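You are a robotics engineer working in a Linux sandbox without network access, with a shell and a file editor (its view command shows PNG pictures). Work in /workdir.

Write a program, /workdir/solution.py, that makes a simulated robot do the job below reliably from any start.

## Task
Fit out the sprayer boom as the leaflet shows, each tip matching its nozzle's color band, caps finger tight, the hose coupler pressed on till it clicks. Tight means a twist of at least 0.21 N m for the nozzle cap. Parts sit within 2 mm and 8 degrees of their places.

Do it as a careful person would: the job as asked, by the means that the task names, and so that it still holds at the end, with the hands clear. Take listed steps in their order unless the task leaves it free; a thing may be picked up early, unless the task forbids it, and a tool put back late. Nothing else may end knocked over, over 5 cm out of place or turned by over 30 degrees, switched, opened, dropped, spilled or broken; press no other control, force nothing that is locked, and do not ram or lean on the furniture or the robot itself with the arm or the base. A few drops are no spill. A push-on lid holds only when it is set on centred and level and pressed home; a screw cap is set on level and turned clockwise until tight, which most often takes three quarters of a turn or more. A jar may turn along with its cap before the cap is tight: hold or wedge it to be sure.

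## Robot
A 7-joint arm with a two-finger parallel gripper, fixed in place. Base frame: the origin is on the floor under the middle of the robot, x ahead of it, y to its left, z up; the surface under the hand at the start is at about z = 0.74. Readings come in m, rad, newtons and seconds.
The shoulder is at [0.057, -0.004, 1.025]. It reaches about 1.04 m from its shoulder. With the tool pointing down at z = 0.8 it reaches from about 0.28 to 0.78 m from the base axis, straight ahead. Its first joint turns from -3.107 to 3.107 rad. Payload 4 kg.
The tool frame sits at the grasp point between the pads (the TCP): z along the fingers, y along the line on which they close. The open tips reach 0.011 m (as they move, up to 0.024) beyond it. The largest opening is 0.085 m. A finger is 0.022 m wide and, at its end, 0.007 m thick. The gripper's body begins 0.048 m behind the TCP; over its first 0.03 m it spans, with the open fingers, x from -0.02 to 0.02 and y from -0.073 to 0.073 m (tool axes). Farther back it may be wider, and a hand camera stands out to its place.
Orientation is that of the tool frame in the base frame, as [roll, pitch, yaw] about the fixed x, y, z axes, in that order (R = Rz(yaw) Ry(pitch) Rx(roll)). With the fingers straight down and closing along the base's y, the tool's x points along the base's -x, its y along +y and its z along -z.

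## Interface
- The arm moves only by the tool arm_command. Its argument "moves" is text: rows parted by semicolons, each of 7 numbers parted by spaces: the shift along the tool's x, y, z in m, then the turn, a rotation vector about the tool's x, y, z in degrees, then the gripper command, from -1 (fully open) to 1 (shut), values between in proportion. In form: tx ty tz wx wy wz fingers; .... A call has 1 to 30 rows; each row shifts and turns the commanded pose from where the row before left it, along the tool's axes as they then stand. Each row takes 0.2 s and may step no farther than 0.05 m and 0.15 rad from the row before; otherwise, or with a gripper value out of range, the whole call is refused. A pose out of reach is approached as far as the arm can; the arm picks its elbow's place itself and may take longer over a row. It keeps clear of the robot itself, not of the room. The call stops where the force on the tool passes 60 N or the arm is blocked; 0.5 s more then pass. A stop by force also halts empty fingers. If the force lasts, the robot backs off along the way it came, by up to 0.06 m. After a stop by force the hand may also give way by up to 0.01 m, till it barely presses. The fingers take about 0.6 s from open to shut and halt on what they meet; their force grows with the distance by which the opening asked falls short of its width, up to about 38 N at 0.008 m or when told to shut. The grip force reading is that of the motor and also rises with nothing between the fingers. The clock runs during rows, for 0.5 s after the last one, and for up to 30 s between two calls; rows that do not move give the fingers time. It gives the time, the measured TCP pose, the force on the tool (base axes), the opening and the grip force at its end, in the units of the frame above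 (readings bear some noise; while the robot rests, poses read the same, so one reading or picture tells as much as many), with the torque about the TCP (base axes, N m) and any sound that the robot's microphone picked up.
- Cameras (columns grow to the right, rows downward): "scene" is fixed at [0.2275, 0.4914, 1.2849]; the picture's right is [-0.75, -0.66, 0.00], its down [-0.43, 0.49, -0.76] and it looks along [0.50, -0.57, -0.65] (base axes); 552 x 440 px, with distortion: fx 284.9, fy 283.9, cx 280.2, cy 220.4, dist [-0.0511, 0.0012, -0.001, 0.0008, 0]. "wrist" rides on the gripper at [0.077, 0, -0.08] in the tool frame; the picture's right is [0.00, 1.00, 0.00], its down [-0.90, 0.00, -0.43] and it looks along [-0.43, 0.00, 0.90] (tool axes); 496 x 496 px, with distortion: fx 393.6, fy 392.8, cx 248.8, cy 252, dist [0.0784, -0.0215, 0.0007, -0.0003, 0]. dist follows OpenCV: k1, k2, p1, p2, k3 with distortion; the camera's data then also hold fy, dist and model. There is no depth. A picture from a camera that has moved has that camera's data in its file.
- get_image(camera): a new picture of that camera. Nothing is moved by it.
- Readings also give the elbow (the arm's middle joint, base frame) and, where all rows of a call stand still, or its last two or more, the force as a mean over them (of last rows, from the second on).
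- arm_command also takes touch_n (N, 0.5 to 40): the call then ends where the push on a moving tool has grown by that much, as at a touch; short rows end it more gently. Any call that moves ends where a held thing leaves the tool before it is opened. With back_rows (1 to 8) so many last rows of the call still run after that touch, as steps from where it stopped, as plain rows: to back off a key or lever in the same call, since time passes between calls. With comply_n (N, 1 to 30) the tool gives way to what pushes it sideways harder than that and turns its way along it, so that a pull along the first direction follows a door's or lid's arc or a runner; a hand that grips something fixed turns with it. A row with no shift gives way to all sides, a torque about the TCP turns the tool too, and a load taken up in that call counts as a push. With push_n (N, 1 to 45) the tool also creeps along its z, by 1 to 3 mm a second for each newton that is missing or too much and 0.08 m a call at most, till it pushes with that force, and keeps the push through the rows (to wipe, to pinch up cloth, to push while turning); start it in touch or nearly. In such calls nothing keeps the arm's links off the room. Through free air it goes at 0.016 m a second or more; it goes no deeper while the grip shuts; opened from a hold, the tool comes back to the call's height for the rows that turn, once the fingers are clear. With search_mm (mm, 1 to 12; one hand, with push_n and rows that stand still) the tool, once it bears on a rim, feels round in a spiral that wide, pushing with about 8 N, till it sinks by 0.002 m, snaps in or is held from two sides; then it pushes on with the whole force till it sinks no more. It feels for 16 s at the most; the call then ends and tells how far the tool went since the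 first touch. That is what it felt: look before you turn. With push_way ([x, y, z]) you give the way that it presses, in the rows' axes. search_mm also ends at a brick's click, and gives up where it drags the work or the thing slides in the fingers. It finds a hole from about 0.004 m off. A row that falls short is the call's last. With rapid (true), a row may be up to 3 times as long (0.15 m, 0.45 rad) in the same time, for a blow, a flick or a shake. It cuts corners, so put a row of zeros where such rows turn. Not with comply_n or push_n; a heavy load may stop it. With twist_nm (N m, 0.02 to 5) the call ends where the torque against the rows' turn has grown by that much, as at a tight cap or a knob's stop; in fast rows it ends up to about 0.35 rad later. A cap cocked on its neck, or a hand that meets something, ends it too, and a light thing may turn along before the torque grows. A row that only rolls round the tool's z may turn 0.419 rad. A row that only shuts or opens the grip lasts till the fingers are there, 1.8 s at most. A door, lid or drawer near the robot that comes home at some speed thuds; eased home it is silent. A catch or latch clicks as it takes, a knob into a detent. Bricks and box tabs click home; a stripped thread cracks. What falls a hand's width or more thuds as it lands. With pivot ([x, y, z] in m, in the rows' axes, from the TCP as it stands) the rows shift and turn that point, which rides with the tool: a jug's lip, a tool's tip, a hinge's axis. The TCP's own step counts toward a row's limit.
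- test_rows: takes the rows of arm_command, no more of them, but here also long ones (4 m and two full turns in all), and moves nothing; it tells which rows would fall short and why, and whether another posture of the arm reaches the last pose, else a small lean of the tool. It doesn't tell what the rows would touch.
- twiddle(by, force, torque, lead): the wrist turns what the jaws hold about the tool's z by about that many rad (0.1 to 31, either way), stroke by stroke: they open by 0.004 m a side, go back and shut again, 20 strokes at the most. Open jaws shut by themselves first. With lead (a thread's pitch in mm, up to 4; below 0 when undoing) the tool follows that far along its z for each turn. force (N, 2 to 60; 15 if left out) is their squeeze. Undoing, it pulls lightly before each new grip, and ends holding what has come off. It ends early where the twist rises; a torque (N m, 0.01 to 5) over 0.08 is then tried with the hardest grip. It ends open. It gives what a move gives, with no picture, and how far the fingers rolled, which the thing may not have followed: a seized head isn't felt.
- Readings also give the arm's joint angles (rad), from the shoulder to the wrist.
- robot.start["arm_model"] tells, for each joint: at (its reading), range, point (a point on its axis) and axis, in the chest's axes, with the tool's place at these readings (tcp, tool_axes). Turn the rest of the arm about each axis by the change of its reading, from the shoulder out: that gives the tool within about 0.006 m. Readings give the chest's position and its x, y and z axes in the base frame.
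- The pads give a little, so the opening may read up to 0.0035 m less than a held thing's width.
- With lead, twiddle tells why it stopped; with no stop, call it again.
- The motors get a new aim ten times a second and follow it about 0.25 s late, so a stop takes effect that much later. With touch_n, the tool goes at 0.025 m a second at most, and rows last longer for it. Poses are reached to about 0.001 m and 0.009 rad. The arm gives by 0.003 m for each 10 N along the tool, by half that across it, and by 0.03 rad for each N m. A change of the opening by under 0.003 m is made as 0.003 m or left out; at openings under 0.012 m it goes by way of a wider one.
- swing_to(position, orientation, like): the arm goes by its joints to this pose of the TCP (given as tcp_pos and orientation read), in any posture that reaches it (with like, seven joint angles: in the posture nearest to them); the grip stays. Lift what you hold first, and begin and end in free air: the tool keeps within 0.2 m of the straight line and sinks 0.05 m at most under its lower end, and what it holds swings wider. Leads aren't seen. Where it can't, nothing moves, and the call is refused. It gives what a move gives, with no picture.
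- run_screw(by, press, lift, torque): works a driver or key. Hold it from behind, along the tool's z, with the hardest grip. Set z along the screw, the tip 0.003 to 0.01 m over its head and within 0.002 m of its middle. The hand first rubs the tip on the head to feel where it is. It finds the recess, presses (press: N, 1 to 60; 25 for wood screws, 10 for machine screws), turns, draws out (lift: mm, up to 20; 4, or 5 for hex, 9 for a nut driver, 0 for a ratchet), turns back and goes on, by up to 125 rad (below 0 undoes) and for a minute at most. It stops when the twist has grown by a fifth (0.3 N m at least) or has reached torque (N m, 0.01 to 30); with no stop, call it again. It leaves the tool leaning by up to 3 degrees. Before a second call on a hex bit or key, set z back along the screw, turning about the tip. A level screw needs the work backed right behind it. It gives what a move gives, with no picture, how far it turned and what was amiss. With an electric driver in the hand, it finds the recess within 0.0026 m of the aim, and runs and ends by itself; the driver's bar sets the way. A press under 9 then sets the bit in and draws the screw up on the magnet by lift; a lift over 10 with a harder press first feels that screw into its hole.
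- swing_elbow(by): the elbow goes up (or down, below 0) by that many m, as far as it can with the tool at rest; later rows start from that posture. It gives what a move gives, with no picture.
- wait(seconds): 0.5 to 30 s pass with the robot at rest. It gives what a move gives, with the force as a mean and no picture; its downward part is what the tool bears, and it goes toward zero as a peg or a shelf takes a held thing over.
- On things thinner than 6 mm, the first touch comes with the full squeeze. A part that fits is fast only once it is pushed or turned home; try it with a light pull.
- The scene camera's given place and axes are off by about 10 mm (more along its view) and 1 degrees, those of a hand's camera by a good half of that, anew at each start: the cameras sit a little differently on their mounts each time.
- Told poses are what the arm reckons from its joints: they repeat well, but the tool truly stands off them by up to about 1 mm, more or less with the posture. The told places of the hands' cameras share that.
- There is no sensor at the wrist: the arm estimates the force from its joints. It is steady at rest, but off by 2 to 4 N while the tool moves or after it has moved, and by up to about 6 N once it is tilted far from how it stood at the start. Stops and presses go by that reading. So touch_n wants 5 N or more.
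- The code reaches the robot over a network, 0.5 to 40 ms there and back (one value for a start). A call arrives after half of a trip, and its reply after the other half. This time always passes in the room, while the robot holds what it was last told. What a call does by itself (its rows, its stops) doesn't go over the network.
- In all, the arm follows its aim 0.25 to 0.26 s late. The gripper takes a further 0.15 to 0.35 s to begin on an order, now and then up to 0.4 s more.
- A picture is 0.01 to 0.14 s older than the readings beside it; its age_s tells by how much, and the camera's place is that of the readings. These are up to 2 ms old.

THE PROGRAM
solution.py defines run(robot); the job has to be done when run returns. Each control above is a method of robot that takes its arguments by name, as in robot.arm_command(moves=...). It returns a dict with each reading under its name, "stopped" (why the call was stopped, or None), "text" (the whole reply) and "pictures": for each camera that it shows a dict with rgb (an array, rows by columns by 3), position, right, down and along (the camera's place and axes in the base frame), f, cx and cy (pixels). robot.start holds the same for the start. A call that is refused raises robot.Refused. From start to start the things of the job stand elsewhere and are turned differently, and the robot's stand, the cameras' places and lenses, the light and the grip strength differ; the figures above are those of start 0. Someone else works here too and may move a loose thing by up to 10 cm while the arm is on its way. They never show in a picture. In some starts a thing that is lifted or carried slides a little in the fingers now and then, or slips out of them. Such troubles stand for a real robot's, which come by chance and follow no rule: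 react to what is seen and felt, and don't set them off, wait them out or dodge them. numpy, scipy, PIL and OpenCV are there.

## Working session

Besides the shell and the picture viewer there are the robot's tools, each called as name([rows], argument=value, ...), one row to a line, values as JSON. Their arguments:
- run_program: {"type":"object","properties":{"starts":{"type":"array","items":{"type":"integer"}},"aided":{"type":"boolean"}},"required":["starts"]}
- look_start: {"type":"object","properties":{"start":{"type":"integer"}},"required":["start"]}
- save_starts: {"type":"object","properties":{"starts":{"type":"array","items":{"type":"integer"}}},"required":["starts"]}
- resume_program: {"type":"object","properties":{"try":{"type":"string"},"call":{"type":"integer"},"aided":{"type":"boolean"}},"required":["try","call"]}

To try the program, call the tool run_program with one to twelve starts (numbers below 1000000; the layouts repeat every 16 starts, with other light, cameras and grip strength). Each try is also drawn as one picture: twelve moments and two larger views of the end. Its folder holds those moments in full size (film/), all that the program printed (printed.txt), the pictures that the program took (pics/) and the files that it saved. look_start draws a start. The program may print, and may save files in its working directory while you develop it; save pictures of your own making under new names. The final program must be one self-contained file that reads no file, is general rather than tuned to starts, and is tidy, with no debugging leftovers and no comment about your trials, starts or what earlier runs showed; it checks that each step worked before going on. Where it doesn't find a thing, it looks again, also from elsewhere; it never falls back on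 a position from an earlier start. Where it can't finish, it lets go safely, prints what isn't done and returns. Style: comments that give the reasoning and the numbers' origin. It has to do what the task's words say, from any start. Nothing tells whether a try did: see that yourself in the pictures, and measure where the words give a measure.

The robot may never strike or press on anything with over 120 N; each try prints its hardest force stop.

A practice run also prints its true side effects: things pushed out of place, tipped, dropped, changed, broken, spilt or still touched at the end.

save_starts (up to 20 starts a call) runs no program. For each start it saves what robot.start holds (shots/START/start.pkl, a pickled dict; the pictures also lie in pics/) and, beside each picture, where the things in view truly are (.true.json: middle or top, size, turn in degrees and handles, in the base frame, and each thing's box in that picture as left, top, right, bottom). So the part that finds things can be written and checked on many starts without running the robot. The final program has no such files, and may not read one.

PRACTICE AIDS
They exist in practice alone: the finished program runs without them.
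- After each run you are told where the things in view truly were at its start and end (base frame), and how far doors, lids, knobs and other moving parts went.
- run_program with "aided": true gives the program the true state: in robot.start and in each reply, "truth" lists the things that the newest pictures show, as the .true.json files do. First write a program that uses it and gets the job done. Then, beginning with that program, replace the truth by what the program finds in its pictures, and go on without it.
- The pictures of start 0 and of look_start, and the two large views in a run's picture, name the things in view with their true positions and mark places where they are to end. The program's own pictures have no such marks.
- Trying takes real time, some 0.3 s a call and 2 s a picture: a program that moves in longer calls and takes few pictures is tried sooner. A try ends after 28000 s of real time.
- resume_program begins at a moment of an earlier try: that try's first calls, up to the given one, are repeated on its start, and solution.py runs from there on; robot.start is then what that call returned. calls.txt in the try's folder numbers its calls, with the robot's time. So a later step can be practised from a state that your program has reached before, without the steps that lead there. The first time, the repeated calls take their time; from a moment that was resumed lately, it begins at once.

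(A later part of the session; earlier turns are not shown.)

```bash
cd /workdir && cat src/30_view.py src/35_solids.py
```

```text
# ---------------------------------------------------------------- pictures

class Mount:
    """Place and axes (right, down, along) of a camera on what carries it."""

    def __init__(self, place, axes):
        self.place, self.axes = np.array(place, float), np.array(axes, float)
        self.gains = np.full(3, 1 / 255)

    @classmethod
    def told(cls, picture, p=np.zeros(3), axes=np.eye(3)):
        camera = np.stack([picture["right"], picture["down"], picture["along"]], axis=1)
        return cls(axes.T @ (picture["position"] - p), turn(rotvec(axes.T @ camera)))


class View:
    """A picture with its camera. For the hand's camera p, axes and opening
    are those of the tool when it was taken."""

    def __init__(self, picture, mount, p=np.zeros(3), axes=np.eye(3), opening=None):
        self.rgb = np.asarray(picture["rgb"], np.float32)
        self.focal = np.array([picture["f"], picture.get("fy", picture["f"])])
        self.middle = np.array([picture["cx"], picture["cy"]])
        self.dist = np.array(picture.get("dist", np.zeros(5)), float)
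        self.mount, self.p, self.axes, self.opening = mount, p, axes, opening
        self.likenesses = {}

    @property
    def eye(self):
        return self.p + self.axes @ self.mount.place

    def project(self, points):
        q = (points - self.eye) @ (self.axes @ self.mount.axes)
        depth = np.maximum(q[..., 2], 1e-6)
        x, y = q[..., 0] / depth, q[..., 1] / depth
        k1, k2, p1, p2, k3 = self.dist
        # Beyond the picture's corners the lens polynomial would fold back.
        x, y = np.clip(x, -2, 2), np.clip(y, -2, 2)
        r2 = np.minimum(x * x + y * y, 2.5)
        gain = 1 + r2 * (k1 + r2 * (k2 + r2 * k3))
        bent = np.stack([x * gain + 2 * p1 * x * y + p2 * (r2 + 2 * x * x),
                         y * gain + 2 * p2 * x * y + p1 * (r2 + 2 * y * y)], axis=-1)
        return bent * self.focal + self.middle

    def camera_rays(self, pixels):
        bent = ((pixels - self.middle) / self.focal).reshape(-1, 1, 2)
        xy = cv2.undistortPoints(bent, np.eye(3), self.dist)[:, 0]
        return unit(np.c_[xy, np.ones(len(xy))])

    def sample(self, pixels, image=None, how=cv2.INTER_LINEAR):
        image = self.rgb if image is None else image
        row = pixels.astype(np.float32).reshape(1, -1, 2)
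        # OpenCV takes rows of at most 32767 points.
        values = [cv2.remap(image, row[:, k:k + 30000], None, how, borderMode=cv2.BORDER_REPLICATE)[0]
                  for k in range(0, row.shape[1], 30000)]
        return np.concatenate(values or [[]]).reshape(pixels.shape[:-1] + image.shape[2:])

    def likeness(self, paint):
        """For each pixel, from 0 to 1, how much it looks like a paint. Ratios of
        channels hardly change in shadow; each ramp runs from beyond the value
        of the wood and the other paints to just short of the paint's own."""
        if paint not in self.likenesses:
            r, g, b = np.moveaxis(cv2.GaussianBlur(self.rgb, (0, 0), 0.7) * self.mount.gains + 0.01, -1, 0)
            grey = (r + g + b) / 3
            plain = ramp(np.minimum(np.minimum(r, g), b) / np.maximum(np.maximum(r, g), b), 0.7, 0.88)
            self.likenesses[paint] = {
                "red": lambda: ramp(g / r, 0.56, 0.36) * ramp(b / g, 0.4, 0.6),
                "orange": lambda: ramp(g / r, 0.76, 0.54) * ramp(g / r, 0.30, 0.39) * ramp(b / g, 0.4, 0.6),
                "yellow": lambda: ramp(b / np.minimum(r, g), 0.65, 0.35),
                "brass": lambda: ramp(b / np.minimum(r, g), 0.7, 0.4),
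                "blue": lambda: ramp(r / b, 1.0, 0.5) * ramp(g / b, 1.1, 0.9),
                "green": lambda: ramp(np.maximum(r, b) / g, 1.0, 0.7),
                "black": lambda: ramp(np.log(grey), np.log(0.6), np.log(0.04)) * 2,
                "white": lambda: plain * ramp(grey, 0.1, 0.6),
                "steel": lambda: ramp(grey, 0.6, 0.3),
            }[paint]().astype(np.float32)
        return self.likenesses[paint]

    def in_frame(self, pixels, border=4):
        size = np.array(self.rgb.shape[1::-1])
        return np.all((pixels >= border) & (pixels < size - border), axis=-1)

    def behind_fingers(self, points):
        """Whether a finger (pad, backing or knuckle, as boxes) hides the points."""
        hidden = np.zeros(points.shape[:-1], bool)
        if self.opening is None:
            return hidden
        sight = (points - self.p) @ self.axes - self.mount.place + 1e-9
        corner = np.array([0, self.opening / 2, fingertip_reach(self.opening)])
        for box, side in itertools.product(FINGER_BOXES, ([1, 1, 1], [1, -1, 1])):
            a, b = (((corner + end) * side - self.mount.place) / sight for end in box)
            enter, leave = np.minimum(a, b).max(axis=-1), np.maximum(a, b).min(axis=-1)
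            hidden |= (enter < leave) & (enter < 1) & (leave > 0)
        return hidden

    def far_points(self):
        """A point 1 m away for every fourth pixel."""
        pixels = np.mgrid[0:self.rgb.shape[1]:4, 0:self.rgb.shape[0]:4].T
        rays = self.camera_rays(pixels.reshape(-1, 2)) @ (self.axes @ self.mount.axes).T
        return self.eye + rays.reshape(*pixels.shape[:2], 3)

    def finger_mask(self):
        return self.behind_fingers(self.far_points).astype(np.float32)

    def shows(self, pixels, mask=None):
        """Whether pixels lie in the picture and outside a mask over far_points."""
        return self.in_frame(pixels) & (self.sample(pixels / 4, self.finger_mask if mask is None else mask) < 0.3)

    def sees(self, points):
        return self.in_frame(self.project(points)) & ~self.behind_fingers(points)


# Opposite corners in tool axes from the middle of a pad's tip edge, measured
# in the hand's pictures, with 0.5 mm to spare for blur.
FINGER_BOXES = np.array([[[-11.5, -0.5, -40], [11.5, 7.2, 0.3]],
                         [[-12, 6, -40], [12, 14, -7]],
                         [[-16, 0, -70], [16, 45, -33]]]) * MM


def table_grid(centre, half, step, z, heading=0.0):
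    """A level grid of points; its columns run along `heading`."""
    u = np.arange(-half[0], half[0] + step / 2, step)
    v = np.arange(-half[1], half[1] + step / 2, step)
    return (at_height(centre, z) + u[None, :, None] * direction(heading)
            + v[:, None, None] * direction(heading + np.pi / 2))


def spot_plate(views, around, span, step, headings):
    """The boom's green plate within `span` of a place: how much greener it is
    than its surroundings (0 to 1), its middle and its heading."""
    grid = table_grid(around, [span + 0.28] * 2, step, TABLE_Z + PLATE_HEIGHT)
    total, count = np.zeros(grid.shape[:2], np.float32), np.full(grid.shape[:2], 0.01, np.float32)
    for view in views:
        r, g, b = np.moveaxis(np.log(cv2.GaussianBlur(view.rgb, (0, 0), 0.7) + 12), -1, 0)
        seen = view.sees(grid)
        total += seen * view.sample(view.project(grid), ramp(np.minimum(g - r + 0.05, g - b), 0, 0.12))
        count += seen
    offsets = table_grid(np.zeros(3), [int(0.28 / step) * step] * 2, step, 0)
    best = (0.0, around, 0.0)
    for heading in headings:
        outside = np.maximum(abs(offsets @ direction(heading)) - PLATE_HALF[0],
                             abs(offsets @ direction(heading + np.pi / 2)) - PLATE_HALF[1])
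        plate, rim = outside < 0, (outside >= 0) & (outside < 0.035)
        score = cv2.filter2D(total / count, -1, plate / plate.sum() - rim / rim.sum()) * (apart(grid, around) < span)
        cell = np.unravel_index(score.argmax(), score.shape)
        if score[cell] > best[0]:
            best = (score[cell], grid[cell], heading)
    return best


# ------------------------------------------------------------------ shapes

class Shape:
    """A solid of revolution. Its section runs as (radius, height, paint of the
    next face) in mm from the foot outward, up and back in."""

    def __init__(self, name, section):
        self.name = name
        self.section = np.array([corner[:2] for corner in section], float) * MM
        self.paints = np.array([corner[2] for corner in section[:-1]] + [""])
        self.radius, self.height = self.section.max(axis=0)


def tip_shape(colour):
    return Shape(f"{colour} tip", [
        (0, 0, colour), (8.8, 0, colour), (8.8, 2.3, colour), (6, 2.3, colour), (6, 13, colour),
        (4.3, 16.2, colour), (2.15, 16.2, "steel"), (0, 16.2)])


def nozzle_shape(colour):
    return Shape(f"{colour} nozzle", [
        (0, -37.1, colour), (12.65, -37.1, colour), (12.65, -23.45, colour), (12.1, -23.45, "black"),
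        (12.1, 0, "black"), (10.3, 0, "black"), (9.5, -1, "black"), (9.5, -8, "black"), (7, -8, "black"),
        (7, -36, "black"), (0, -36)])


# All sections were measured in close pictures taken from many sides.
COLOURS = ("red", "yellow", "blue")
TIPS = {colour: tip_shape(colour) for colour in COLOURS}
NOZZLES = {colour: nozzle_shape(colour) for colour in COLOURS}
STRAINER = Shape("strainer", [
    (0, 0, "steel"), (4.3, 0, "steel"), (5.2, 1.5, "steel"), (5.2, 30, "white"), (8.65, 30, "white"),
    (8.65, 32, "white"), (3.4, 32, "black"), (0, 32)])
WASHER = Shape("washer", [
    (3.8, 0, "orange"), (8.75, 0, "orange"), (8.75, 3.8, "orange"), (3.8, 3.8, "orange"), (3.8, 0)])
CAP = Shape("cap", [(0, 0, "black"), (16.8, 0, "black"), (16.8, 16, "black"), (0, 16)])
COUPLER = Shape("coupler", [
    (0, 20, "green"), (8.5, 20, "green"), (8.5, 2, "green"), (10.5, 0, "green"), (15.7, 0, "green"),
    (15.7, 27, "green"), (10.6, 32.8, "green"), (5.7, 32.8, "brass"), (5.7, 49.8, "brass"), (0, 49.8)])
INLET = Shape("inlet", [
    (0, -8.5, "black"), (7.9, -8.5, "black"), (7.9, -6.5, "brass"), (7.9, -3.6, "brass"), (6.2, 0, "brass"),
    (4.4, 0, "black"), (0, 0)])


class Body:
    """A shape at a place: p is the section's origin, the last of axes its axis."""

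    def __init__(self, shape, p, axis=UP):
        self.shape, self.p = shape, np.array(p, float)
        self.axes = turn(angle_between(UP, axis) * direction(bearing(axis) + np.pi / 2))

    @property
    def axis(self):
        return self.axes[:, 2]

    def at(self, height):
        return self.p + height * self.axis

    @property
    def middle(self):
        return self.at(self.shape.height / 2)

    @property
    def lying(self):
        return abs(self.axis[2]) < 0.8

    @property
    def bottom(self):
        return self.p[2] + (self.shape.section @ [-np.hypot(*self.axis[:2]), self.axis[2]]).min()

    def carried(self, p=np.zeros(3), axes=np.eye(3)):
        """A copy, taken from the axes of a tool at this pose to the base frame."""
        return Body(self.shape, p + axes @ self.p, axes @ self.axis)

    def hit(self, eye, points):
        """Where lines of sight first meet the body, as a share of the way to
        the points (infinite for a miss), and the paint there."""
        origin, rays = (eye - self.p) @ self.axes, (points - eye) @ self.axes + 1e-9
        (r, z), (dr, dz) = self.shape.section[:-1].T, np.diff(self.shape.section, axis=0).T
        # A share s along a face's section is met at t0 + s * dt; the radii
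        # of ray and face agree at the roots of a quadratic in s.
        t0, dt = (z - origin[2]) / rays[:, 2:], dz / rays[:, 2:]
        x, y = origin[0] + t0 * rays[:, :1], origin[1] + t0 * rays[:, 1:2]
        dx, dy = dt * rays[:, :1], dt * rays[:, 1:2]
        a, b, c = dx * dx + dy * dy - dr * dr, x * dx + y * dy - r * dr, x * x + y * y - r * r
        with np.errstate(invalid="ignore", divide="ignore"):
            s = (np.multiply.outer([-1, 1], np.sqrt(b * b - a * c)) - b) / a
        t = np.where((s >= 0) & (s <= 1), t0 + s * dt, np.inf).min(axis=0)
        first = t.min(axis=1)
        return first, self.shape.paints[np.where(np.isfinite(first), t.argmin(axis=1), -1)]

    def hides(self, eye, points):
        return (1 - self.hit(eye, points)[0]) * np.linalg.norm(points - eye, axis=1) > 0.7 * MM

    def outline(self, eye, others=()):
        """The visible borders of its paints in body axes: points, tangents and
        the paint that ends there."""
        origin = (eye - self.p) @ self.axes
        section = self.shape.section
        points, tangents = [], []
        for r, z in np.unique(section[section[:, 0] > 0], axis=0):
            angles = np.linspace(0, 2 * np.pi, int(r / MM * 4), endpoint=False)
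            ring = np.c_[np.cos(angles), np.sin(angles), 0 * angles]
            points.append(r * ring + z * UP)
            tangents.append(np.cross(UP, ring))
        for (r, z), (dr, dz) in zip(section, np.diff(section, axis=0)):
            # Sight grazes a cone where it is tangent to the cone's circle at the eye's height.
            cosine = (r + (origin[2] - z) * dr / dz) / np.hypot(*origin[:2]) if dz > 0 else 1
            for side in (-1, 1) if abs(cosine) < 1 else ():
                out = direction(bearing(origin) + side * np.arccos(cosine))
                count = int(dz / (1.5 * MM)) + 1
                s = (np.arange(count)[:, None] + 0.5) / count
                points.append((r + s * dr) * out + (z + s * dz) * UP)
                tangents.append(np.tile(unit(dr * out + dz * UP), (count, 1)))
        points, tangents = np.concatenate(points), np.concatenate(tangents)
        world = self.p + points @ self.axes.T
        aside = 0.15 * MM * unit(np.cross(tangents @ self.axes.T, world - eye))
        inner, outer = (self.hit(eye, world + side * aside)[1] for side in (-1, 1))
        seen = inner != outer
        for body in (self, *others):
            seen &= ~body.hides(eye, world)
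        # Between two paints the more telling one is watched.
        rank = {"": 0, "steel": 1, "white": 2, "black": 3}
        flip = np.array([rank.get(a, 4) < rank.get(b, 4) for a, b in zip(inner, outer)])
        tangents[flip] *= -1
        return points[seen], tangents[seen], np.where(flip, outer, inner)[seen]
```

```bash
cd /workdir && cat src/37_fit.py src/40_calib.py
```

```text
# ----------------------------------------------------------------- fitting

FAINTEST_EDGE = 8         # grey levels a pixel; the grain makes up to about 6


def find_edges(view, points, tangents, reach, paints=None):
    """Searches `reach` pixels to both sides of modelled edge points for the
    real edge. Returns its pixels, the normals and its contrast. Where a point
    has a paint, the likeness to it has to fall along the normal; white and
    steel may be lighter or darker than what lies behind them."""
    pixels = view.project(points)
    along = unit(view.project(points + 0.1 * MM * tangents) - pixels)
    normals = np.stack([along[:, 1], -along[:, 0]], axis=1)
    steps = np.arange(-reach - 2, reach + 2.1, 0.25)
    lines = pixels[:, None] + steps[:, None] * normals[:, None]
    colours = view.sample(lines, how=cv2.INTER_CUBIC)
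    steps = steps[8:-8]
    slope = np.linalg.norm(colours[:, 10:-6] - colours[:, 6:-10], axis=2)
    contrast = slope.copy()
    for paint in set(() if paints is None else paints) - {"white", "steel"}:
        like = view.sample(lines[paints == paint], view.likeness(paint))
        contrast[paints == paint] *= np.clip((like[:, :-16] - like[:, 16:]) / 0.3, 0, 1)
    contrast[:, 1:-1] *= (slope[:, 1:-1] >= slope[:, :-2]) & (slope[:, 1:-1] > slope[:, 2:])
    best = 1 + (np.sqrt(contrast) * np.exp(-0.5 * (steps / reach) ** 2))[:, 1:-1].argmax(axis=1)
    rows = np.arange(len(best))
    before, peak, after = (slope[rows, best + k] for k in (-1, 0, 1))
    between = np.clip(0.5 * (before - after) / np.minimum(before - 2 * peak + after, -1e-6), -1, 1)
    return pixels + (steps[best] + 0.25 * between)[:, None] * normals, normals, contrast[rows, best]


def fit(bodies, views, spread, frame=np.eye(3), others=(), reaches=(4, 2.5, 1.5), mount=None):
    """Moves bodies till their outlines lie on the pictures' edges. `spread`
    tells how far they may be off: mm along, then degrees about the axes of
    `frame`. With `mount`, the hand's camera is corrected too, by these bodies
    and the pads. Returns the share of outline points that found an edge."""
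    spread = np.array(spread) * np.repeat([MM, DEG], 3)
    movers = [(body, body.p, body.axes, body.middle - body.p) for body in bodies]
    scales = np.array([spread] * len(bodies) + [np.repeat([6 * MM, 0.6 * DEG], 3)] * bool(mount))
    told = mount and (mount.place, mount.axes)

    def gaps(change, edges):
        steps = scales.copy()
        steps[scales > 0] *= change
        for (body, p, axes, half), step in zip(movers, steps):
            tilt = turn(frame @ step[3:])
            body.p, body.axes = p + frame @ step[:3] + half - tilt @ half, tilt @ axes
        if mount:
            mount.place, mount.axes = told[0] + steps[-1, :3], turn(steps[-1, 3:]) @ told[1]
        return np.concatenate([
            np.where(contrast > FAINTEST_EDGE, ((view.project(body.p + points @ body.axes.T) - pixels) * normals).sum(axis=1), 9)
            for view, body, points, pixels, normals, contrast in edges])

    def misfit(change, edges, reach):
        # Wrong edges count little (Cauchy's loss); the spread acts as a spring.
        gap = gaps(change, edges) / (reach / 3)
        return np.concatenate([np.sign(gap) * np.sqrt(np.log1p(gap * gap)), change])

    change = np.zeros((scales > 0).sum())
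    for reach in reaches:
        edges = []
        for view in views:
            outlines = [(view, *pad_outline(view.opening), None)] if mount else []
            for body in bodies:
                outline = body.outline(view.eye, others)
                seen = view.sees(body.p + outline[0] @ body.axes.T)
                outlines += [(body, *(values[seen] for values in outline))] * int(seen.any())
            edges += [(view, body, points, *find_edges(view, body.p + points @ body.axes.T, tangents @ body.axes.T, reach, paints))
                      for body, points, tangents, paints in outlines]
        if not edges:
            return 0.0
        change = least_squares(misfit, change, args=(edges, reach), x_scale="jac", ftol=1e-4, max_nfev=20).x
    return (abs(gaps(change, edges)) < 1).mean()


def seek(body, views, span, step=1.2 * MM, heights=(0,), frame=np.eye(3), others=()):
    """Shifts a body, up to `span` along the first two axes of `frame` and by one
    of `heights` along the third, to where its paints end best along its
    outline. Returns that score, from 0 to 1."""
    rows = [np.arange(-int(half / step), int(half / step) + 1) * step for half in np.broadcast_to(span, 2)]
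    shifts = np.array(list(itertools.product(*rows, heights))) @ frame.T
    # Ten imagined misses keep a place where little is seen from winning.
    score, count = np.zeros(len(shifts)), np.full(len(shifts), 10.0)
    for view in views:
        points, tangents, paints = (values[::2] for values in body.outline(view.eye, others))
        points = body.p + points @ body.axes.T
        aside = step * unit(np.cross(tangents @ body.axes.T, points - view.eye))
        outward = view.project(points + aside) - view.project(points)
        pixels = view.project(points + shifts[:, None])
        seen = view.shows(pixels)
        for paint in set(paints):
            inner, outer = ((pixels + side * outward)[:, paints == paint] for side in (-1, 1))
            if paint in ("white", "steel"):
                fall = abs(np.log((view.sample(inner) + 10) / (view.sample(outer) + 10))).max(axis=2)
            else:
                fall = view.sample(inner, view.likeness(paint)) - view.sample(outer, view.likeness(paint))
            score += (np.tanh(2.5 * np.maximum(fall, 0)) * seen[:, paints == paint]).sum(axis=1)
        count += seen.sum(axis=1)
    if score.any():
        body.p = body.p + shifts[(score / count).argmax()]
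    return (score / count).max()


def painted(body, views, others=()):
    """How well, from 0 to 1, the views show the body's paints inside its outline."""
    likes = {}
    for view in views:
        across = turn(swing(UP, unit(body.p - view.eye)))
        centre = body.at(body.shape.section[:, 1].min() / 2 + body.shape.height / 2)
        points = centre + table_grid(np.zeros(3), (30 * MM, 30 * MM), 1.5 * MM, 0).reshape(-1, 3) @ across.T
        share, paints = body.hit(view.eye, points)
        met = paints != ""
        points, paints = view.eye + share[met, None] * (points[met] - view.eye), paints[met]
        seen = view.sees(points)
        for other in others:
            seen &= ~other.hides(view.eye, points)
        for paint in set(paints[seen]) - {"steel"}:
            likes.setdefault(paint, []).extend(view.sample(view.project(points[seen & (paints == paint)]), view.likeness(paint)) > 0.3)
    total = sum(len(like) for like in likes.values())
    # Blur and gloss take up to a quarter of a face; tiny faces tell nothing.
    return min([ramp(np.mean(like), 0, 0.75) for like in likes.values() if len(like) > 0.15 * total], default=0.0)


# ------------------------------------------------------------- calibration

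# Straight edges of a pad (22 x 6.5 x 37.5 mm, corners rounded by 5 mm) that
# the hand's camera sees, from the middle of the pad's tip edge.
PAD_EDGES = np.array([[[-11, 0, -7], [-11, 0, -18]], [[-11, 0, -19], [-11, 0, -30]],
                      [[-6, 0, 0], [6, 0, 0]], [[10.15, 1, -2.2], [10.15, 5.5, -2.2]],
                      [[11, 6.5, -5], [11, 6.5, -10]], [[11, 2, -37.5], [11, 5, -37.5]]]) * MM


def pad_outline(opening):
    """Points and tangents of both pads' edges in tool axes."""
    edges = PAD_EDGES + [0, opening / 2, fingertip_reach(opening)]
    edges = np.concatenate([edges, edges * [1, -1, 1]])
    points = np.linspace(edges[:, 0], edges[:, 1], 8, axis=1).reshape(-1, 3)
    return points, np.repeat(unit(edges[:, 1] - edges[:, 0]), 8, axis=0)


def seek_pads(mount, views):
    """Tries camera places within 20 mm of the told one for where the pads' edges show."""
    across, along = np.arange(-20, 20.1, 0.8), np.arange(-21, 21.1, 3)
    shifts = np.array(list(itertools.product(across, across, along))) * MM @ mount.axes.T
    score = np.zeros(len(shifts))
    for view in views:
        points, tangents = (values @ view.axes.T for values in pad_outline(view.opening))
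        points += view.p
        way = unit(view.project(points + 0.1 * MM * tangents) - view.project(points))
        grey = cv2.GaussianBlur(np.log(view.rgb.mean(axis=2) + 10), (0, 0), 2.0)
        slopes = view.sample(view.project(points - (shifts @ view.axes.T)[:, None]), np.dstack(np.gradient(grey)))
        score += np.sqrt(abs(slopes[..., 1] * way[:, 1] - slopes[..., 0] * way[:, 0])).mean(axis=1)
    mount.place = mount.place + shifts[score.argmax()]
```

```bash
cd /workdir && cat src/50_bench.py
```

```text
# ------------------------------------------------------------------- bench

# The boom and the rack as measured in pictures; heights are above the table.
NOZZLE_SPACING = 0.19
RIM_HEIGHT, INLET_HEIGHT = 88 * MM, 74.7 * MM
PLATE_HALF, RACK_HALF = (0.24, 0.035), (0.125, 0.024)
PLATE_HEIGHT, RACK_HEIGHT, PEG_HEIGHT = 8 * MM, 18 * MM, 27 * MM
PEGS = np.array([-0.10, -0.06, -0.02])      # along the rack; its three holes mirror them
PIPE = Shape("pipe", [(0, -232, "steel"), (11, -232, "steel"), (11, 232, "steel"), (0, 232)])
BLOCK = Shape("block", [(0, 15, "black"), (18, 15, "black"), (18, 48, "black"), (0, 48)])
# The leaflet's stand: half its width, its height and how far it leans back.
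LEAFLET_HALF, LEAFLET_HEIGHT, LEAFLET_LEAN = 0.21, 0.265, 0.135

# Patches of paint by which a shape is sighted: paint, radius and height in mm.
MARKS = {STRAINER: [("white", 8, 31), ("steel", 6, 15)], WASHER: [("orange", 9, 2)], CAP: [("black", 16, 8)],
         COUPLER: [("green", 15, 16), ("brass", 6, 41)], **{TIPS[colour]: [(colour, 8, 6)] for colour in COLOURS}}
# A lying part rests on its widest and its farthest edge, so its axis climbs by these degrees.
LYING_SLOPE = {STRAINER: 7, CAP: 0, COUPLER: 0, WASHER: 30, **{tip: -15 for tip in TIPS.values()}}
STOCK = {**{tip: 1 for tip in TIPS.values()}, WASHER: 3, CAP: 3, COUPLER: 1, STRAINER: 3}
GREEN_PLATE = 0.3         # the plate scores about 0.5, since the pipe hides the rest of it
GOOD_FIT = 0.55           # real parts fit with 0.7 or more, look-alikes with under 0.45


def sightings(paint, radius, views, masks, grid, heights):
    """Where the views agree on a round patch of a paint, best first. `grid` is
    a level grid that is tried at several heights."""
    step = apart(grid[0, 0], grid[0, 1])
    spans = apart(table_grid(np.zeros(3), [int(2 * radius / step) * step] * 2, step, 0), np.zeros(3))
    disc, ring = spans < radius, (spans > 1.3 * radius) & (spans < 2 * radius)
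    scores = []
    for height in heights:
        total, count = np.zeros(grid.shape[:2], np.float32), np.full(grid.shape[:2], 0.5, np.float32)
        for view, mask in zip(views, masks):
            pixels = view.project(grid + height * UP)
            seen = view.shows(pixels, mask)
            total[seen] += np.minimum(view.sample(pixels[seen], view.likeness(paint)), 1)
            count += seen
        scores.append(cv2.filter2D(total / count, -1, disc / disc.sum() - ring / ring.sum()))
    score, level = np.max(scores, axis=0), np.argmax(scores, axis=0)
    peaks = (score == ndimage.maximum_filter(score, len(disc) // 2 + 2)) & (score > 0.1)
    spots = grid[peaks] + np.outer(np.array(heights)[level[peaks]], UP)
    return spots[np.argsort(-score[peaks])]


def block(centre, top, half=(0, 0), heading=0.0, radius=0.0):
    """An obstacle: a rectangle widened by a radius, solid from its top down."""
    return [*centre[:2], heading, *half, radius, top]


class Bench:
    """What is known of the things on the table."""

    def __init__(self, middle, heading, shoulder):
        across = direction(heading + np.pi / 2)
        self.middle, self.outward = at_height(middle, TABLE_Z), across * np.sign(across @ (middle - shoulder))
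        self.nozzles, self.inlet, self.leaflet, self.rack = {}, None, None, None
        self.hiders = []      # parts of the boom that may stand before a loose part
        self.loose = []
        self.fitted = []
        self.masks = weakref.WeakKeyDictionary()

    @property
    def table(self):
        return self.middle[2]

    @property
    def heading(self):
        return bearing(self.outward) + np.pi / 2

    def at(self, along, behind=0.0, height=0.0):
        return self.middle + along * direction(self.heading) + behind * self.outward + height * UP

    def grid(self):
        return table_grid(self.at(0, -0.08), (0.54, 0.3), 3 * MM, self.table, self.heading)

    def find_boom(self, views):
        """Finds the three nozzles near their likely places, tells their bands'
        colours, and finds the inlet, which stands midway between two of them."""
        tries = {}
        for place, colour in itertools.product((-1, 0, 1), COLOURS):
            body = Body(NOZZLES[colour], self.at(place * NOZZLE_SPACING, 0, RIM_HEIGHT))
            near = [view for view in views if view.in_frame(view.project(body.p))]
            score = seek(body, near, 12 * MM, 1.5 * MM, heights=np.arange(-6, 7, 3) * MM)
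            tries[place, colour] = score * painted(body, near), body
        order = max(itertools.permutations(COLOURS), key=lambda order: sum(tries[key][0] for key in zip((-1, 0, 1), order)))
        note("boom", np.array([score for score, _ in tries.values()]))
        self.nozzles = {colour: tries[place, colour][1] for place, colour in zip((-1, 0, 1), order)}
        first, middle, last = (nozzle.p for nozzle in self.nozzles.values())
        self.inlet = max((Body(INLET, (middle + end) / 2 + (INLET_HEIGHT - RIM_HEIGHT) * UP) for end in (first, last)),
                         key=lambda body: painted(body, views))
        return self.settle_boom(views)

    def settle_boom(self, views):
        """Fits nozzles, inlet and the hand's camera together."""
        seats = [*self.nozzles.values(), self.inlet]
        quality = fit(seats, views, [3, 3, 3, 0, 0, 0], mount=views[0].mount)
        ends = sorted((nozzle.p for nozzle in self.nozzles.values()), key=lambda p: p @ direction(self.heading))
        self.middle = np.mean(ends, axis=0) - RIM_HEIGHT * UP
        self.outward = unit(np.cross(ends[2] - ends[0], UP))
        self.model_boom()
        off = max(np.linalg.norm(p - self.at(k * NOZZLE_SPACING, 0, RIM_HEIGHT)) for k, p in zip((-1, 0, 1), ends))
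        return quality > GOOD_FIT and off < 3 * MM

    def model_boom(self):
        seats = [*self.nozzles.values(), self.inlet]
        self.hiders = [*seats, Body(PIPE, self.at(0, 0, 30.5 * MM), direction(self.heading)),
                       *(Body(BLOCK, at_height(seat.p, self.table)) for seat in seats),
                       *(Body(BLOCK, self.at(along)) for along in (-0.142, 0.142))]

    def find_leaflet(self, views):
        """Looks for the foot of its page: a line with white above it and none before or beside it."""
        side = np.linspace(-LEAFLET_HALF + 0.01, LEAFLET_HALF - 0.01, 21)
        page = [(u, rise * LEAFLET_LEAN, rise * LEAFLET_HEIGHT) for u in side for rise in (0.03, 0.15)]
        around = ([(u, -gap, 0) for u in side for gap in (0.008, 0.03)]
                  + [(u * (LEAFLET_HALF + 0.015), rise * LEAFLET_LEAN, rise * LEAFLET_HEIGHT)
                     for u in (-1, 1) for rise in (0.03, 0.07, 0.11, 0.15)])
        signs = np.repeat([1, -1], [len(page), len(around)])
        feet = table_grid(self.at(0, 0.14), (0.25, 0.1), 8 * MM, self.table, self.heading)[:, ::2].reshape(-1, 3)
        best = 0.5
        for heading in self.heading + np.pi + np.arange(-30, 31, 2) * DEG:
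            points = feet[:, None] + np.array(page + around) @ turn(UP * heading).T
            votes, count = np.zeros(points.shape[:2]), np.full(points.shape[:2], 0.1)
            for view in views:
                pixels = view.project(points)
                seen = view.shows(pixels)
                votes += seen * np.sign(view.sample(pixels, view.likeness("white")) - 0.4)
                count += seen
            score = (votes / count * signs).mean(axis=1)
            if score.max() > best:
                best, self.leaflet = score.max(), (feet[score.argmax()], heading)
        return best

    def find_rack(self, views):
        """Places the rack by a washer on its peg and the three dark holes."""
        pegged = [part.p for part in self.loose if part.shape is WASHER and part.p[2] > self.table + RACK_HEIGHT + 4 * MM]
        best = 0.0
        for heading, peg in itertools.product(np.arange(0, 360, 1.5) * DEG, PEGS if pegged else ()):
            way, across = direction(heading), direction(heading + np.pi / 2)
            centre = at_height(pegged[0] - peg * way, self.table + RACK_HEIGHT)
            if all(apart(centre + np.outer(PEGS, way), p).min() < 3 * MM for p in pegged):
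                points = centre - np.outer(PEGS, way) + np.outer([0, -11 * MM, 11 * MM], across)[:, None]
                depth, count = np.zeros(3), np.full(3, 0.1)
                for view in views:
                    dark, seen = view.sample(view.project(points), view.likeness("black")), view.sees(points[0])
                    depth, count = depth + seen * (dark[0] - dark[1:].max(axis=0)), count + seen
                if np.median(depth / count) > best:
                    best, self.rack = np.median(depth / count), (centre, heading)

    def mask(self, view):
        """Where a view shows fingers, boom or leaflet, whose paints are also those of parts."""
        if view not in self.masks:
            ends = view.far_points.reshape(-1, 3)
            blocked = np.any([body.hides(view.eye, ends) for body in self.hiders], axis=0)
            foot, heading = self.leaflet
            rise = LEAFLET_LEAN * direction(heading + np.pi / 2) + LEAFLET_HEIGHT * UP
            u, v, w = np.linalg.solve(np.stack([LEAFLET_HALF * direction(heading), rise, foot - view.eye], axis=1), (ends - view.eye).T)
            blocked |= (abs(u) < w) & (v > 0) & (v < w)
            self.masks[view] = view.finger_mask + blocked.reshape(view.finger_mask.shape)
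        return self.masks[view]

    def floor(self, p):
        """Height of what a part at p rests on: table, plate or rack."""
        blocks = np.array(self.floors())
        return max([self.table, *blocks[self.beside(p[None], blocks)[0] < 0, 6]])

    def supports(self, shape, p):
        """The heights on which a part at about p may rest."""
        floors = {self.floor(p + 4 * MM * direction(k * np.pi / 2)) for k in range(4)}
        return floors | ({self.table + PEG_HEIGHT} if shape is WASHER else set())

    def floors(self):
        plate = [block(self.middle, self.table + PLATE_HEIGHT, PLATE_HALF, self.heading)]
        return plate + ([block(self.rack[0], self.table + RACK_HEIGHT, RACK_HALF, self.rack[1])] if self.rack else [])

    def blocks(self, without=()):
        """All obstacles; the sizes are those measured in pictures."""
        blocks = self.floors() + [block(self.middle, self.table + top * MM, (0.232, half * MM), self.heading)
                                  for half, top in ((11, 36), (9.5, 38.5), (7.5, 41.5))]        # the round pipe
        for side in (-1, 1):
            blocks += [block(self.at(side * 0.142), self.table + 51 * MM, (0.015, 0.021), self.heading),    # clamp
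                       block(self.at(side * 0.224), self.table + 43 * MM, (0.009, 0.013), self.heading),    # end plug
                       block(self.at(side * 0.228), self.table + 12 * MM, (0.004, 0.029), self.heading)]    # bolts
        for seat in [*self.nozzles.values(), self.inlet] if self.inlet else []:
            blocks += [block(seat.p, self.table + 47 * MM, (0.015, 0.015), self.heading),
                       block(seat.p, seat.p[2], radius=seat.shape.radius)]
        if not self.inlet:
            blocks.append(block(self.middle, self.table + RIM_HEIGHT, (0.25, 0.05), self.heading))
        if self.rack:
            blocks += [block(self.rack[0] + peg * direction(self.rack[1]), self.table + 32 * MM, radius=6 * MM) for peg in PEGS
                       if all(apart(self.rack[0] + peg * direction(self.rack[1]), part.p) > 5 * MM for part in without)]
        # Till the leaflet is found it may stand anywhere behind the plate.
        foot, heading = self.leaflet or (self.at(0, PLATE_HALF[1]), self.heading + np.pi)
        half = LEAFLET_HALF + (0.02 if self.leaflet else 0.3)
        for rise in np.arange(8) / 8:
            centre = foot + (rise * LEAFLET_LEAN + 0.095) * direction(heading + np.pi / 2)
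            blocks.append(block(centre, self.table + (rise + 1 / 8) * LEAFLET_HEIGHT, (half, 0.1), heading))
        for part in self.loose + self.fitted:
            if part not in without:
                radius, half, upright = part.shape.radius, part.shape.height / 2, abs(part.axis[2]) > 0.8
                blocks.append(block(part.middle, part.middle[2] + half, radius=radius) if upright else
                              block(part.middle, part.middle[2] + radius, (half, radius), bearing(part.axis)))
        return np.array(blocks)

    @staticmethod
    def beside(points, blocks):
        """How far each point lies outside each block, seen from above."""
        x, y, heading, length, width, radius, _ = blocks.T
        dx, dy = points[:, :1] - x, points[:, 1:2] - y
        along = abs(dx * np.cos(heading) + dy * np.sin(heading)) - length
        across = abs(dy * np.cos(heading) - dx * np.sin(heading)) - width
        return np.where((along > 0) & (across > 0), np.hypot(along, across), np.maximum(along, across)) - radius

    def clearance(self, points, blocks):
        """The least gap between points and blocks, counted up to 30 mm."""
        least = 30 * MM
        for first in range(0, len(points), 200):
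            some = points[first:first + 200]
            centre = some.mean(axis=0)
            near = blocks[(self.beside(centre[None], blocks)[0] < apart(some, centre).max() + least)
                          & (blocks[:, 6] > some[:, 2].min() - least)]
            least = np.maximum(self.beside(some, near), some[:, 2:] - near[:, 6]).min(initial=least)
        return least

    def near(self, p, without=()):
        """The bodies that may hide something at p."""
        return [body for body in self.hiders + self.loose + self.fitted if body not in without
                and (abs((p - body.p) @ self.outward) if body.shape is PIPE else apart(body.p, p)) < 0.08]

    def identify(self, shape, height, spot, views, axes):
        """The best of several attitudes for a part whose point at `height` was
        sighted at `spot`, with the quality of its fit."""
        others = self.near(spot)
        views = [view for view in views if view.sees(spot[None])[0]
                 and not any(body.hides(view.eye, spot[None])[0] for body in others)]
        views = sorted(views, key=lambda view: np.linalg.norm(view.eye - spot))[:4]
        if len(views) < 2:
            return 0.0, None
        tries = []
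        for axis, floor in itertools.product(axes, self.supports(shape, spot)):
            body = Body(shape, spot - height * axis, axis)
            body.p[2] += floor - body.bottom
            tries.append((seek(body, views[:3], 7.5 * MM, 1.5 * MM), body))
        tries = sorted(tries, key=lambda entry: -entry[0])[:3]
        return max([(fit([body], views, [3, 3, 2, 0, 0, 8 * body.lying], others=others, reaches=(3, 2, 1.5)) * painted(body, views, others), body)
                    for score, body in tries if score > max(0.3, 0.85 * tries[0][0])],
                   key=lambda entry: entry[0], default=(0.0, None))

    def find(self, shape, count, views, grid, fallen):
        """Adds parts of a shape on the grid to the loose ones, till `count` are known."""
        slope = LYING_SLOPE[shape] * DEG
        lying = [np.cos(slope) * direction(yaw * DEG) + np.sin(slope) * UP for yaw in range(0, 360, 15)]
        axes = [UP] + ([-UP] * (shape is not WASHER) + lying if fallen else [])
        for paint, radius, height in MARKS[shape]:
            if len(self.parts(shape)) >= count:
                return
            for spot in sightings(paint, radius * MM, views, [self.mask(view) for view in views], grid, np.array([6, 15, 24, 32, 40]) * MM)[:12]:
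                if len(self.parts(shape)) < count and all(apart(part.middle, spot) > part.shape.radius + 3 * MM for part in self.loose):
                    quality, body = self.identify(shape, height * MM, spot, views, axes)
                    note("find", shape.name, spot, quality)
                    if quality > GOOD_FIT:
                        self.loose.append(self.rested(body))

    def rested(self, body):
        """The body without the small errors of its fit: at the slope and the
        height at which such a part rests, where it is near them."""
        slope = np.arcsin(body.axis[2])
        for usual in np.array([90, -90, LYING_SLOPE[body.shape]]) * DEG:
            slope = usual if abs(slope - usual) < 12 * DEG else slope
        axis = np.cos(slope) * direction(bearing(body.axis)) + np.sin(slope) * UP
        rested = Body(body.shape, body.middle - axis * body.shape.height / 2, axis)
        gap = min((floor - rested.bottom for floor in self.supports(body.shape, body.middle)), key=abs)
        rested.p[2] += gap if abs(gap) < 3 * MM else 0
        return rested

    def parts(self, shape):
        return [part for part in self.loose if part.shape is shape]
```

```bash
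cd /workdir && cat src/60_plan.py
```

```text
# ------------------------------------------------------------------- grips

# Cross sections (z, x from, x to, y from, y to) in mm: of a finger, from the
# middle of its pad's tip edge, and of the hand with its camera, from the TCP.
FINGER = [(0, -11, 11, 0, 8), (-8, -11, 11, 0, 13), (-36, -13, 13, 0, 27), (-38, -19.5, 19.5, 0, 28), (-50, -20, 20, 0, 34)]
HAND = [(-28, -22, 22, -58, 58), (-46, -24, 24, -77, 77), (-75, -26, 26, -78, 78), (-83, -68, 52, -72, 72),
        (-135, -68, 102, -55, 55), (-200, -58, 102, -58, 58), (-340, -60, 60, -60, 60)]
CAMERA = [(-60, 24, 128, -38, 38), (-140, 24, 128, -54, 54)]

# Where a part is gripped, in mm: its width, the height on it, and how far
# behind the fingertips that point lies. Small parts are held by the very
# tips, since the pads do not fit into a nozzle.
HOLDS = {STRAINER: (17.3, 31, 3.8), WASHER: (17.5, 1.9, 1.9), CAP: (33.6, 10.5, 6.5), COUPLER: (31.4, 19, 9),
         **{tip: (12, 9.5, 3.8) for tip in TIPS.values()}}
HOVER = 50 * MM           # from this far above, a part or seat is in sight and out of the fingers' shadow
HEADING_STEP = 5 * DEG


def skin(sections, step):
    """Points about `step` mm apart on the first section and the sides."""
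    sections = np.array(sections, float)
    points = []
    for a, b in zip(sections, sections[1:]):
        for z, x0, x1, y0, y1 in np.linspace(a, b, int((a[0] - b[0]) / (1.5 * step)) + 1, endpoint=False):
            xs, ys = (np.linspace(low, high, int((high - low) / step) + 2) for low, high in ((x0, x1), (y0, y1)))
            points += [(x, y, z) for x in xs for y in ys if z == sections[0, 0] or x in (x0, x1) or y in (y0, y1)]
    return np.array(points) * MM


@functools.lru_cache(maxsize=None)
def hand_points(opening):
    finger = skin(FINGER, 6) + [0, opening / 2, fingertip_reach(opening)]
    return np.concatenate([finger, finger * [1, -1, 1], skin(CAMERA, 18), skin(HAND, 18)])


class Grip:
    """A way to hold a part: with the part upright, the hand is pitched by
    `pitch`, and the gripped point lies `offset` from the pads' middle line."""

    def __init__(self, shape, pitch, offset):
        self.width, height, depth = np.array(HOLDS[shape]) * MM
        self.point = np.array([offset, 0, fingertip_reach(self.width) - depth])
        axis = pitched(0, pitch).T @ UP
        self.part = Body(shape, self.point - height * axis, axis)       # in tool axes

    @property
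    def pitch(self):
        return np.arctan2(-self.part.axis[0], -self.part.axis[2])

    def fits(self):
        """Whether the pads stay off any collar that is wider than the grip."""
        across = np.cross(self.part.axis, [0, 1, 0])
        for radius, height in self.part.shape.section:
            if 2 * radius > self.width + MM:
                chord = self.part.at(height) + np.outer(np.linspace(-1, 1, 9), across) * np.sqrt(radius ** 2 - self.width ** 2 / 4)
                if np.any((abs(chord[:, 0]) < 12 * MM) & (chord[:, 2] < fingertip_reach(self.width) + 0.8 * MM)):
                    return False
        return True

    def pose(self, body, heading):
        """The tool's pose when the part is where `body` is."""
        axes = body.carried().axes @ pitched(heading, self.pitch)
        return body.p - axes @ self.part.p, axes


class Stance:
    """The hand at a part: where it takes it or lets it go."""

    def __init__(self, body, heading, opening, lift, cost):
        self.body, self.heading, self.opening, self.lift, self.cost = body, heading, opening, lift, cost

    def pose(self, grip, above=0.0):
        p, axes = grip.pose(self.body, self.heading)
        return p + (self.lift + above) * UP, axes


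class Planner:
    """Chooses grips that the arm can reach and that keep the hand off everything else."""

    def __init__(self, arm, bench, mount):
        self.arm, self.bench, self.mount = arm, bench, mount

    def stances(self, grip, body, seat=None, without=()):
        """For each heading, clockwise through the wrist's range, a stance or None.
        With a `seat`, the hand stays as much higher as its pads need to clear it."""
        arm, bench = self.arm, self.bench
        floor = bench.floor(body.middle)
        blocks = bench.blocks([body, *without])
        blocks = blocks[blocks[:, 6] > floor + MM]
        if seat:
            own = apart(blocks[:, :3], seat.p) < 3 * MM
            blocks, below = blocks[~own], blocks[own]
        if not body.lying:
            headings = arm.azimuth(body.p) + np.arange(30, -31, -1) * HEADING_STEP
        else:
            headings = bearing(body.axis) + np.array([0, np.pi])        # the pads close level
        for heading in headings:
            p, axes = grip.pose(body, heading)
            ease = min(arm.ease(p, axes), arm.ease(p + HOVER * UP, axes))
            shut = p + hand_points(grip.width) @ axes.T
            if ease < 0 or shut[:, 2].min() < floor + 0.7 * MM:
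                yield None
                continue
            lift = 0.0
            if seat:
                over = bench.beside(shut, below) < 0.5 * MM
                lift = (below[:, 6] + 0.7 * MM - shut[:, 2:])[over].max(initial=0)
            eye = p + axes @ self.mount.place + HOVER / 2 * UP
            hidden = not seat and any(other.hides(eye, body.middle[None])[0] for other in bench.near(body.p, [body]))
            cost = 1.5 * (1 - ease) + 2 * hidden + 0.1 * abs(arm.roll(p, heading_and_lean(axes)[0]))
            best = None
            # A narrower opening is the last resort in a tight place.
            for spare, penalty in ((12 * MM, 0), (7 * MM, 0.6), (4 * MM, 1.5)):
                gap = bench.clearance(p + lift * UP + hand_points(grip.width + spare) @ axes.T, blocks)
                total = cost + penalty + 3 * ramp(gap, 10 * MM, MM) ** 2
                if gap > 0.7 * MM and (best is None or total < best.cost):
                    best = Stance(body, heading, grip.width + spare, lift, total)
                if not -4 * MM < gap < 6 * MM:
                    break
            yield best

    def best_stance(self, *where):
        return min(filter(None, self.stances(*where)), key=lambda stance: stance.cost, default=None)

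    def transfer(self, part, goal, seat=None, without=()):
        """The easiest (cost, grip, stance to take, stance to let go) that brings a
        part to a goal, or None. The hand leans by 55 degrees at most."""
        tilts = np.array([angle_between(UP, body.axis) for body in (part, goal)])
        pitches = tilts.mean() + np.arange(-55, 56, 5) * DEG
        best = None
        for pitch in sorted(pitches[pitches > -DEG], key=lambda pitch: abs(pitch - tilts).max()):
            lean = abs(pitch - tilts).max()
            if lean > 56 * DEG or (best and lean / (15 * DEG) > best[0]):
                break
            for side, offset in itertools.product((-1, 1) if pitch > DEG else (1,), (0, 5, -5, 7.5, -7.5, 9.3, -9.3)):
                grip = Grip(part.shape, side * pitch, offset * MM)
                cost = lean / (15 * DEG) + (abs(offset) / 8) ** 3
                take = (not best or cost < best[0]) and grip.fits() and self.best_stance(grip, part, None, without)
                give = take and self.best_stance(grip, goal, seat, [part, *without])
                if give and (not best or cost + take.cost + give.cost < best[0]):
                    best = (cost + take.cost + give.cost, grip, take, give)
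        return best

    def free_spots(self):
        """Places on the table before the boom, the roomiest and easiest to reach first."""
        bench = self.bench
        spots = table_grid(bench.at(0, -0.14), (0.2, 0.06), 0.02, bench.table, bench.heading).reshape(-1, 3)
        room = np.minimum(bench.beside(spots, bench.blocks()).min(axis=1), 0.09)
        order = np.argsort(0.1 * abs(apart(spots, self.arm.shoulder) - 0.5) - room)
        chosen = []
        for spot in spots[order][room[order] > 0.035]:
            if all(apart(spot, other) > 0.07 for other in chosen):
                chosen.append(spot)
        return chosen[:3]

    def detour(self, part, goal, seat):
        """A transfer to a free spot, from where the part can be taken to its goal."""
        best = None
        for spot in self.free_spots():
            for yaw in np.arange(0, 360, 30) * DEG:
                rest = Body(part.shape, spot, direction(yaw))
                rest.p += flat(spot - rest.middle) + (spot[2] - rest.bottom) * UP
                second = self.transfer(rest, goal, seat, [part])
                first = second and (not best or second[0] < best[0]) and self.transfer(part, rest)
                if first and (not best or second[0] + first[0] / 2 < best[0]):
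                    best = (second[0] + first[0] / 2, *first[1:])
            if best:
                return best[1:]
        raise Trouble(f"there is no way to take the {part.shape.name}")

    def stroke(self, cap, nozzle):
        """The grip and the run of stances for the best clockwise stroke on a cap."""
        strokes = []
        for pitch in np.array([0, -10, 10, -20, 20, -28, 28, -35]) * DEG:
            grip = Grip(CAP, pitch, 0)
            for usable, run in itertools.groupby(self.stances(grip, cap, nozzle), lambda stance: bool(stance) and stance.cost < 2.2):
                if usable:
                    run = list(run)
                    strokes.append((len(run) / (1 + abs(pitch) / (30 * DEG)), grip, run))
        if not strokes:
            raise Trouble("no room to turn the cap")
        return max(strokes, key=lambda stroke: stroke[0])[1:]
```

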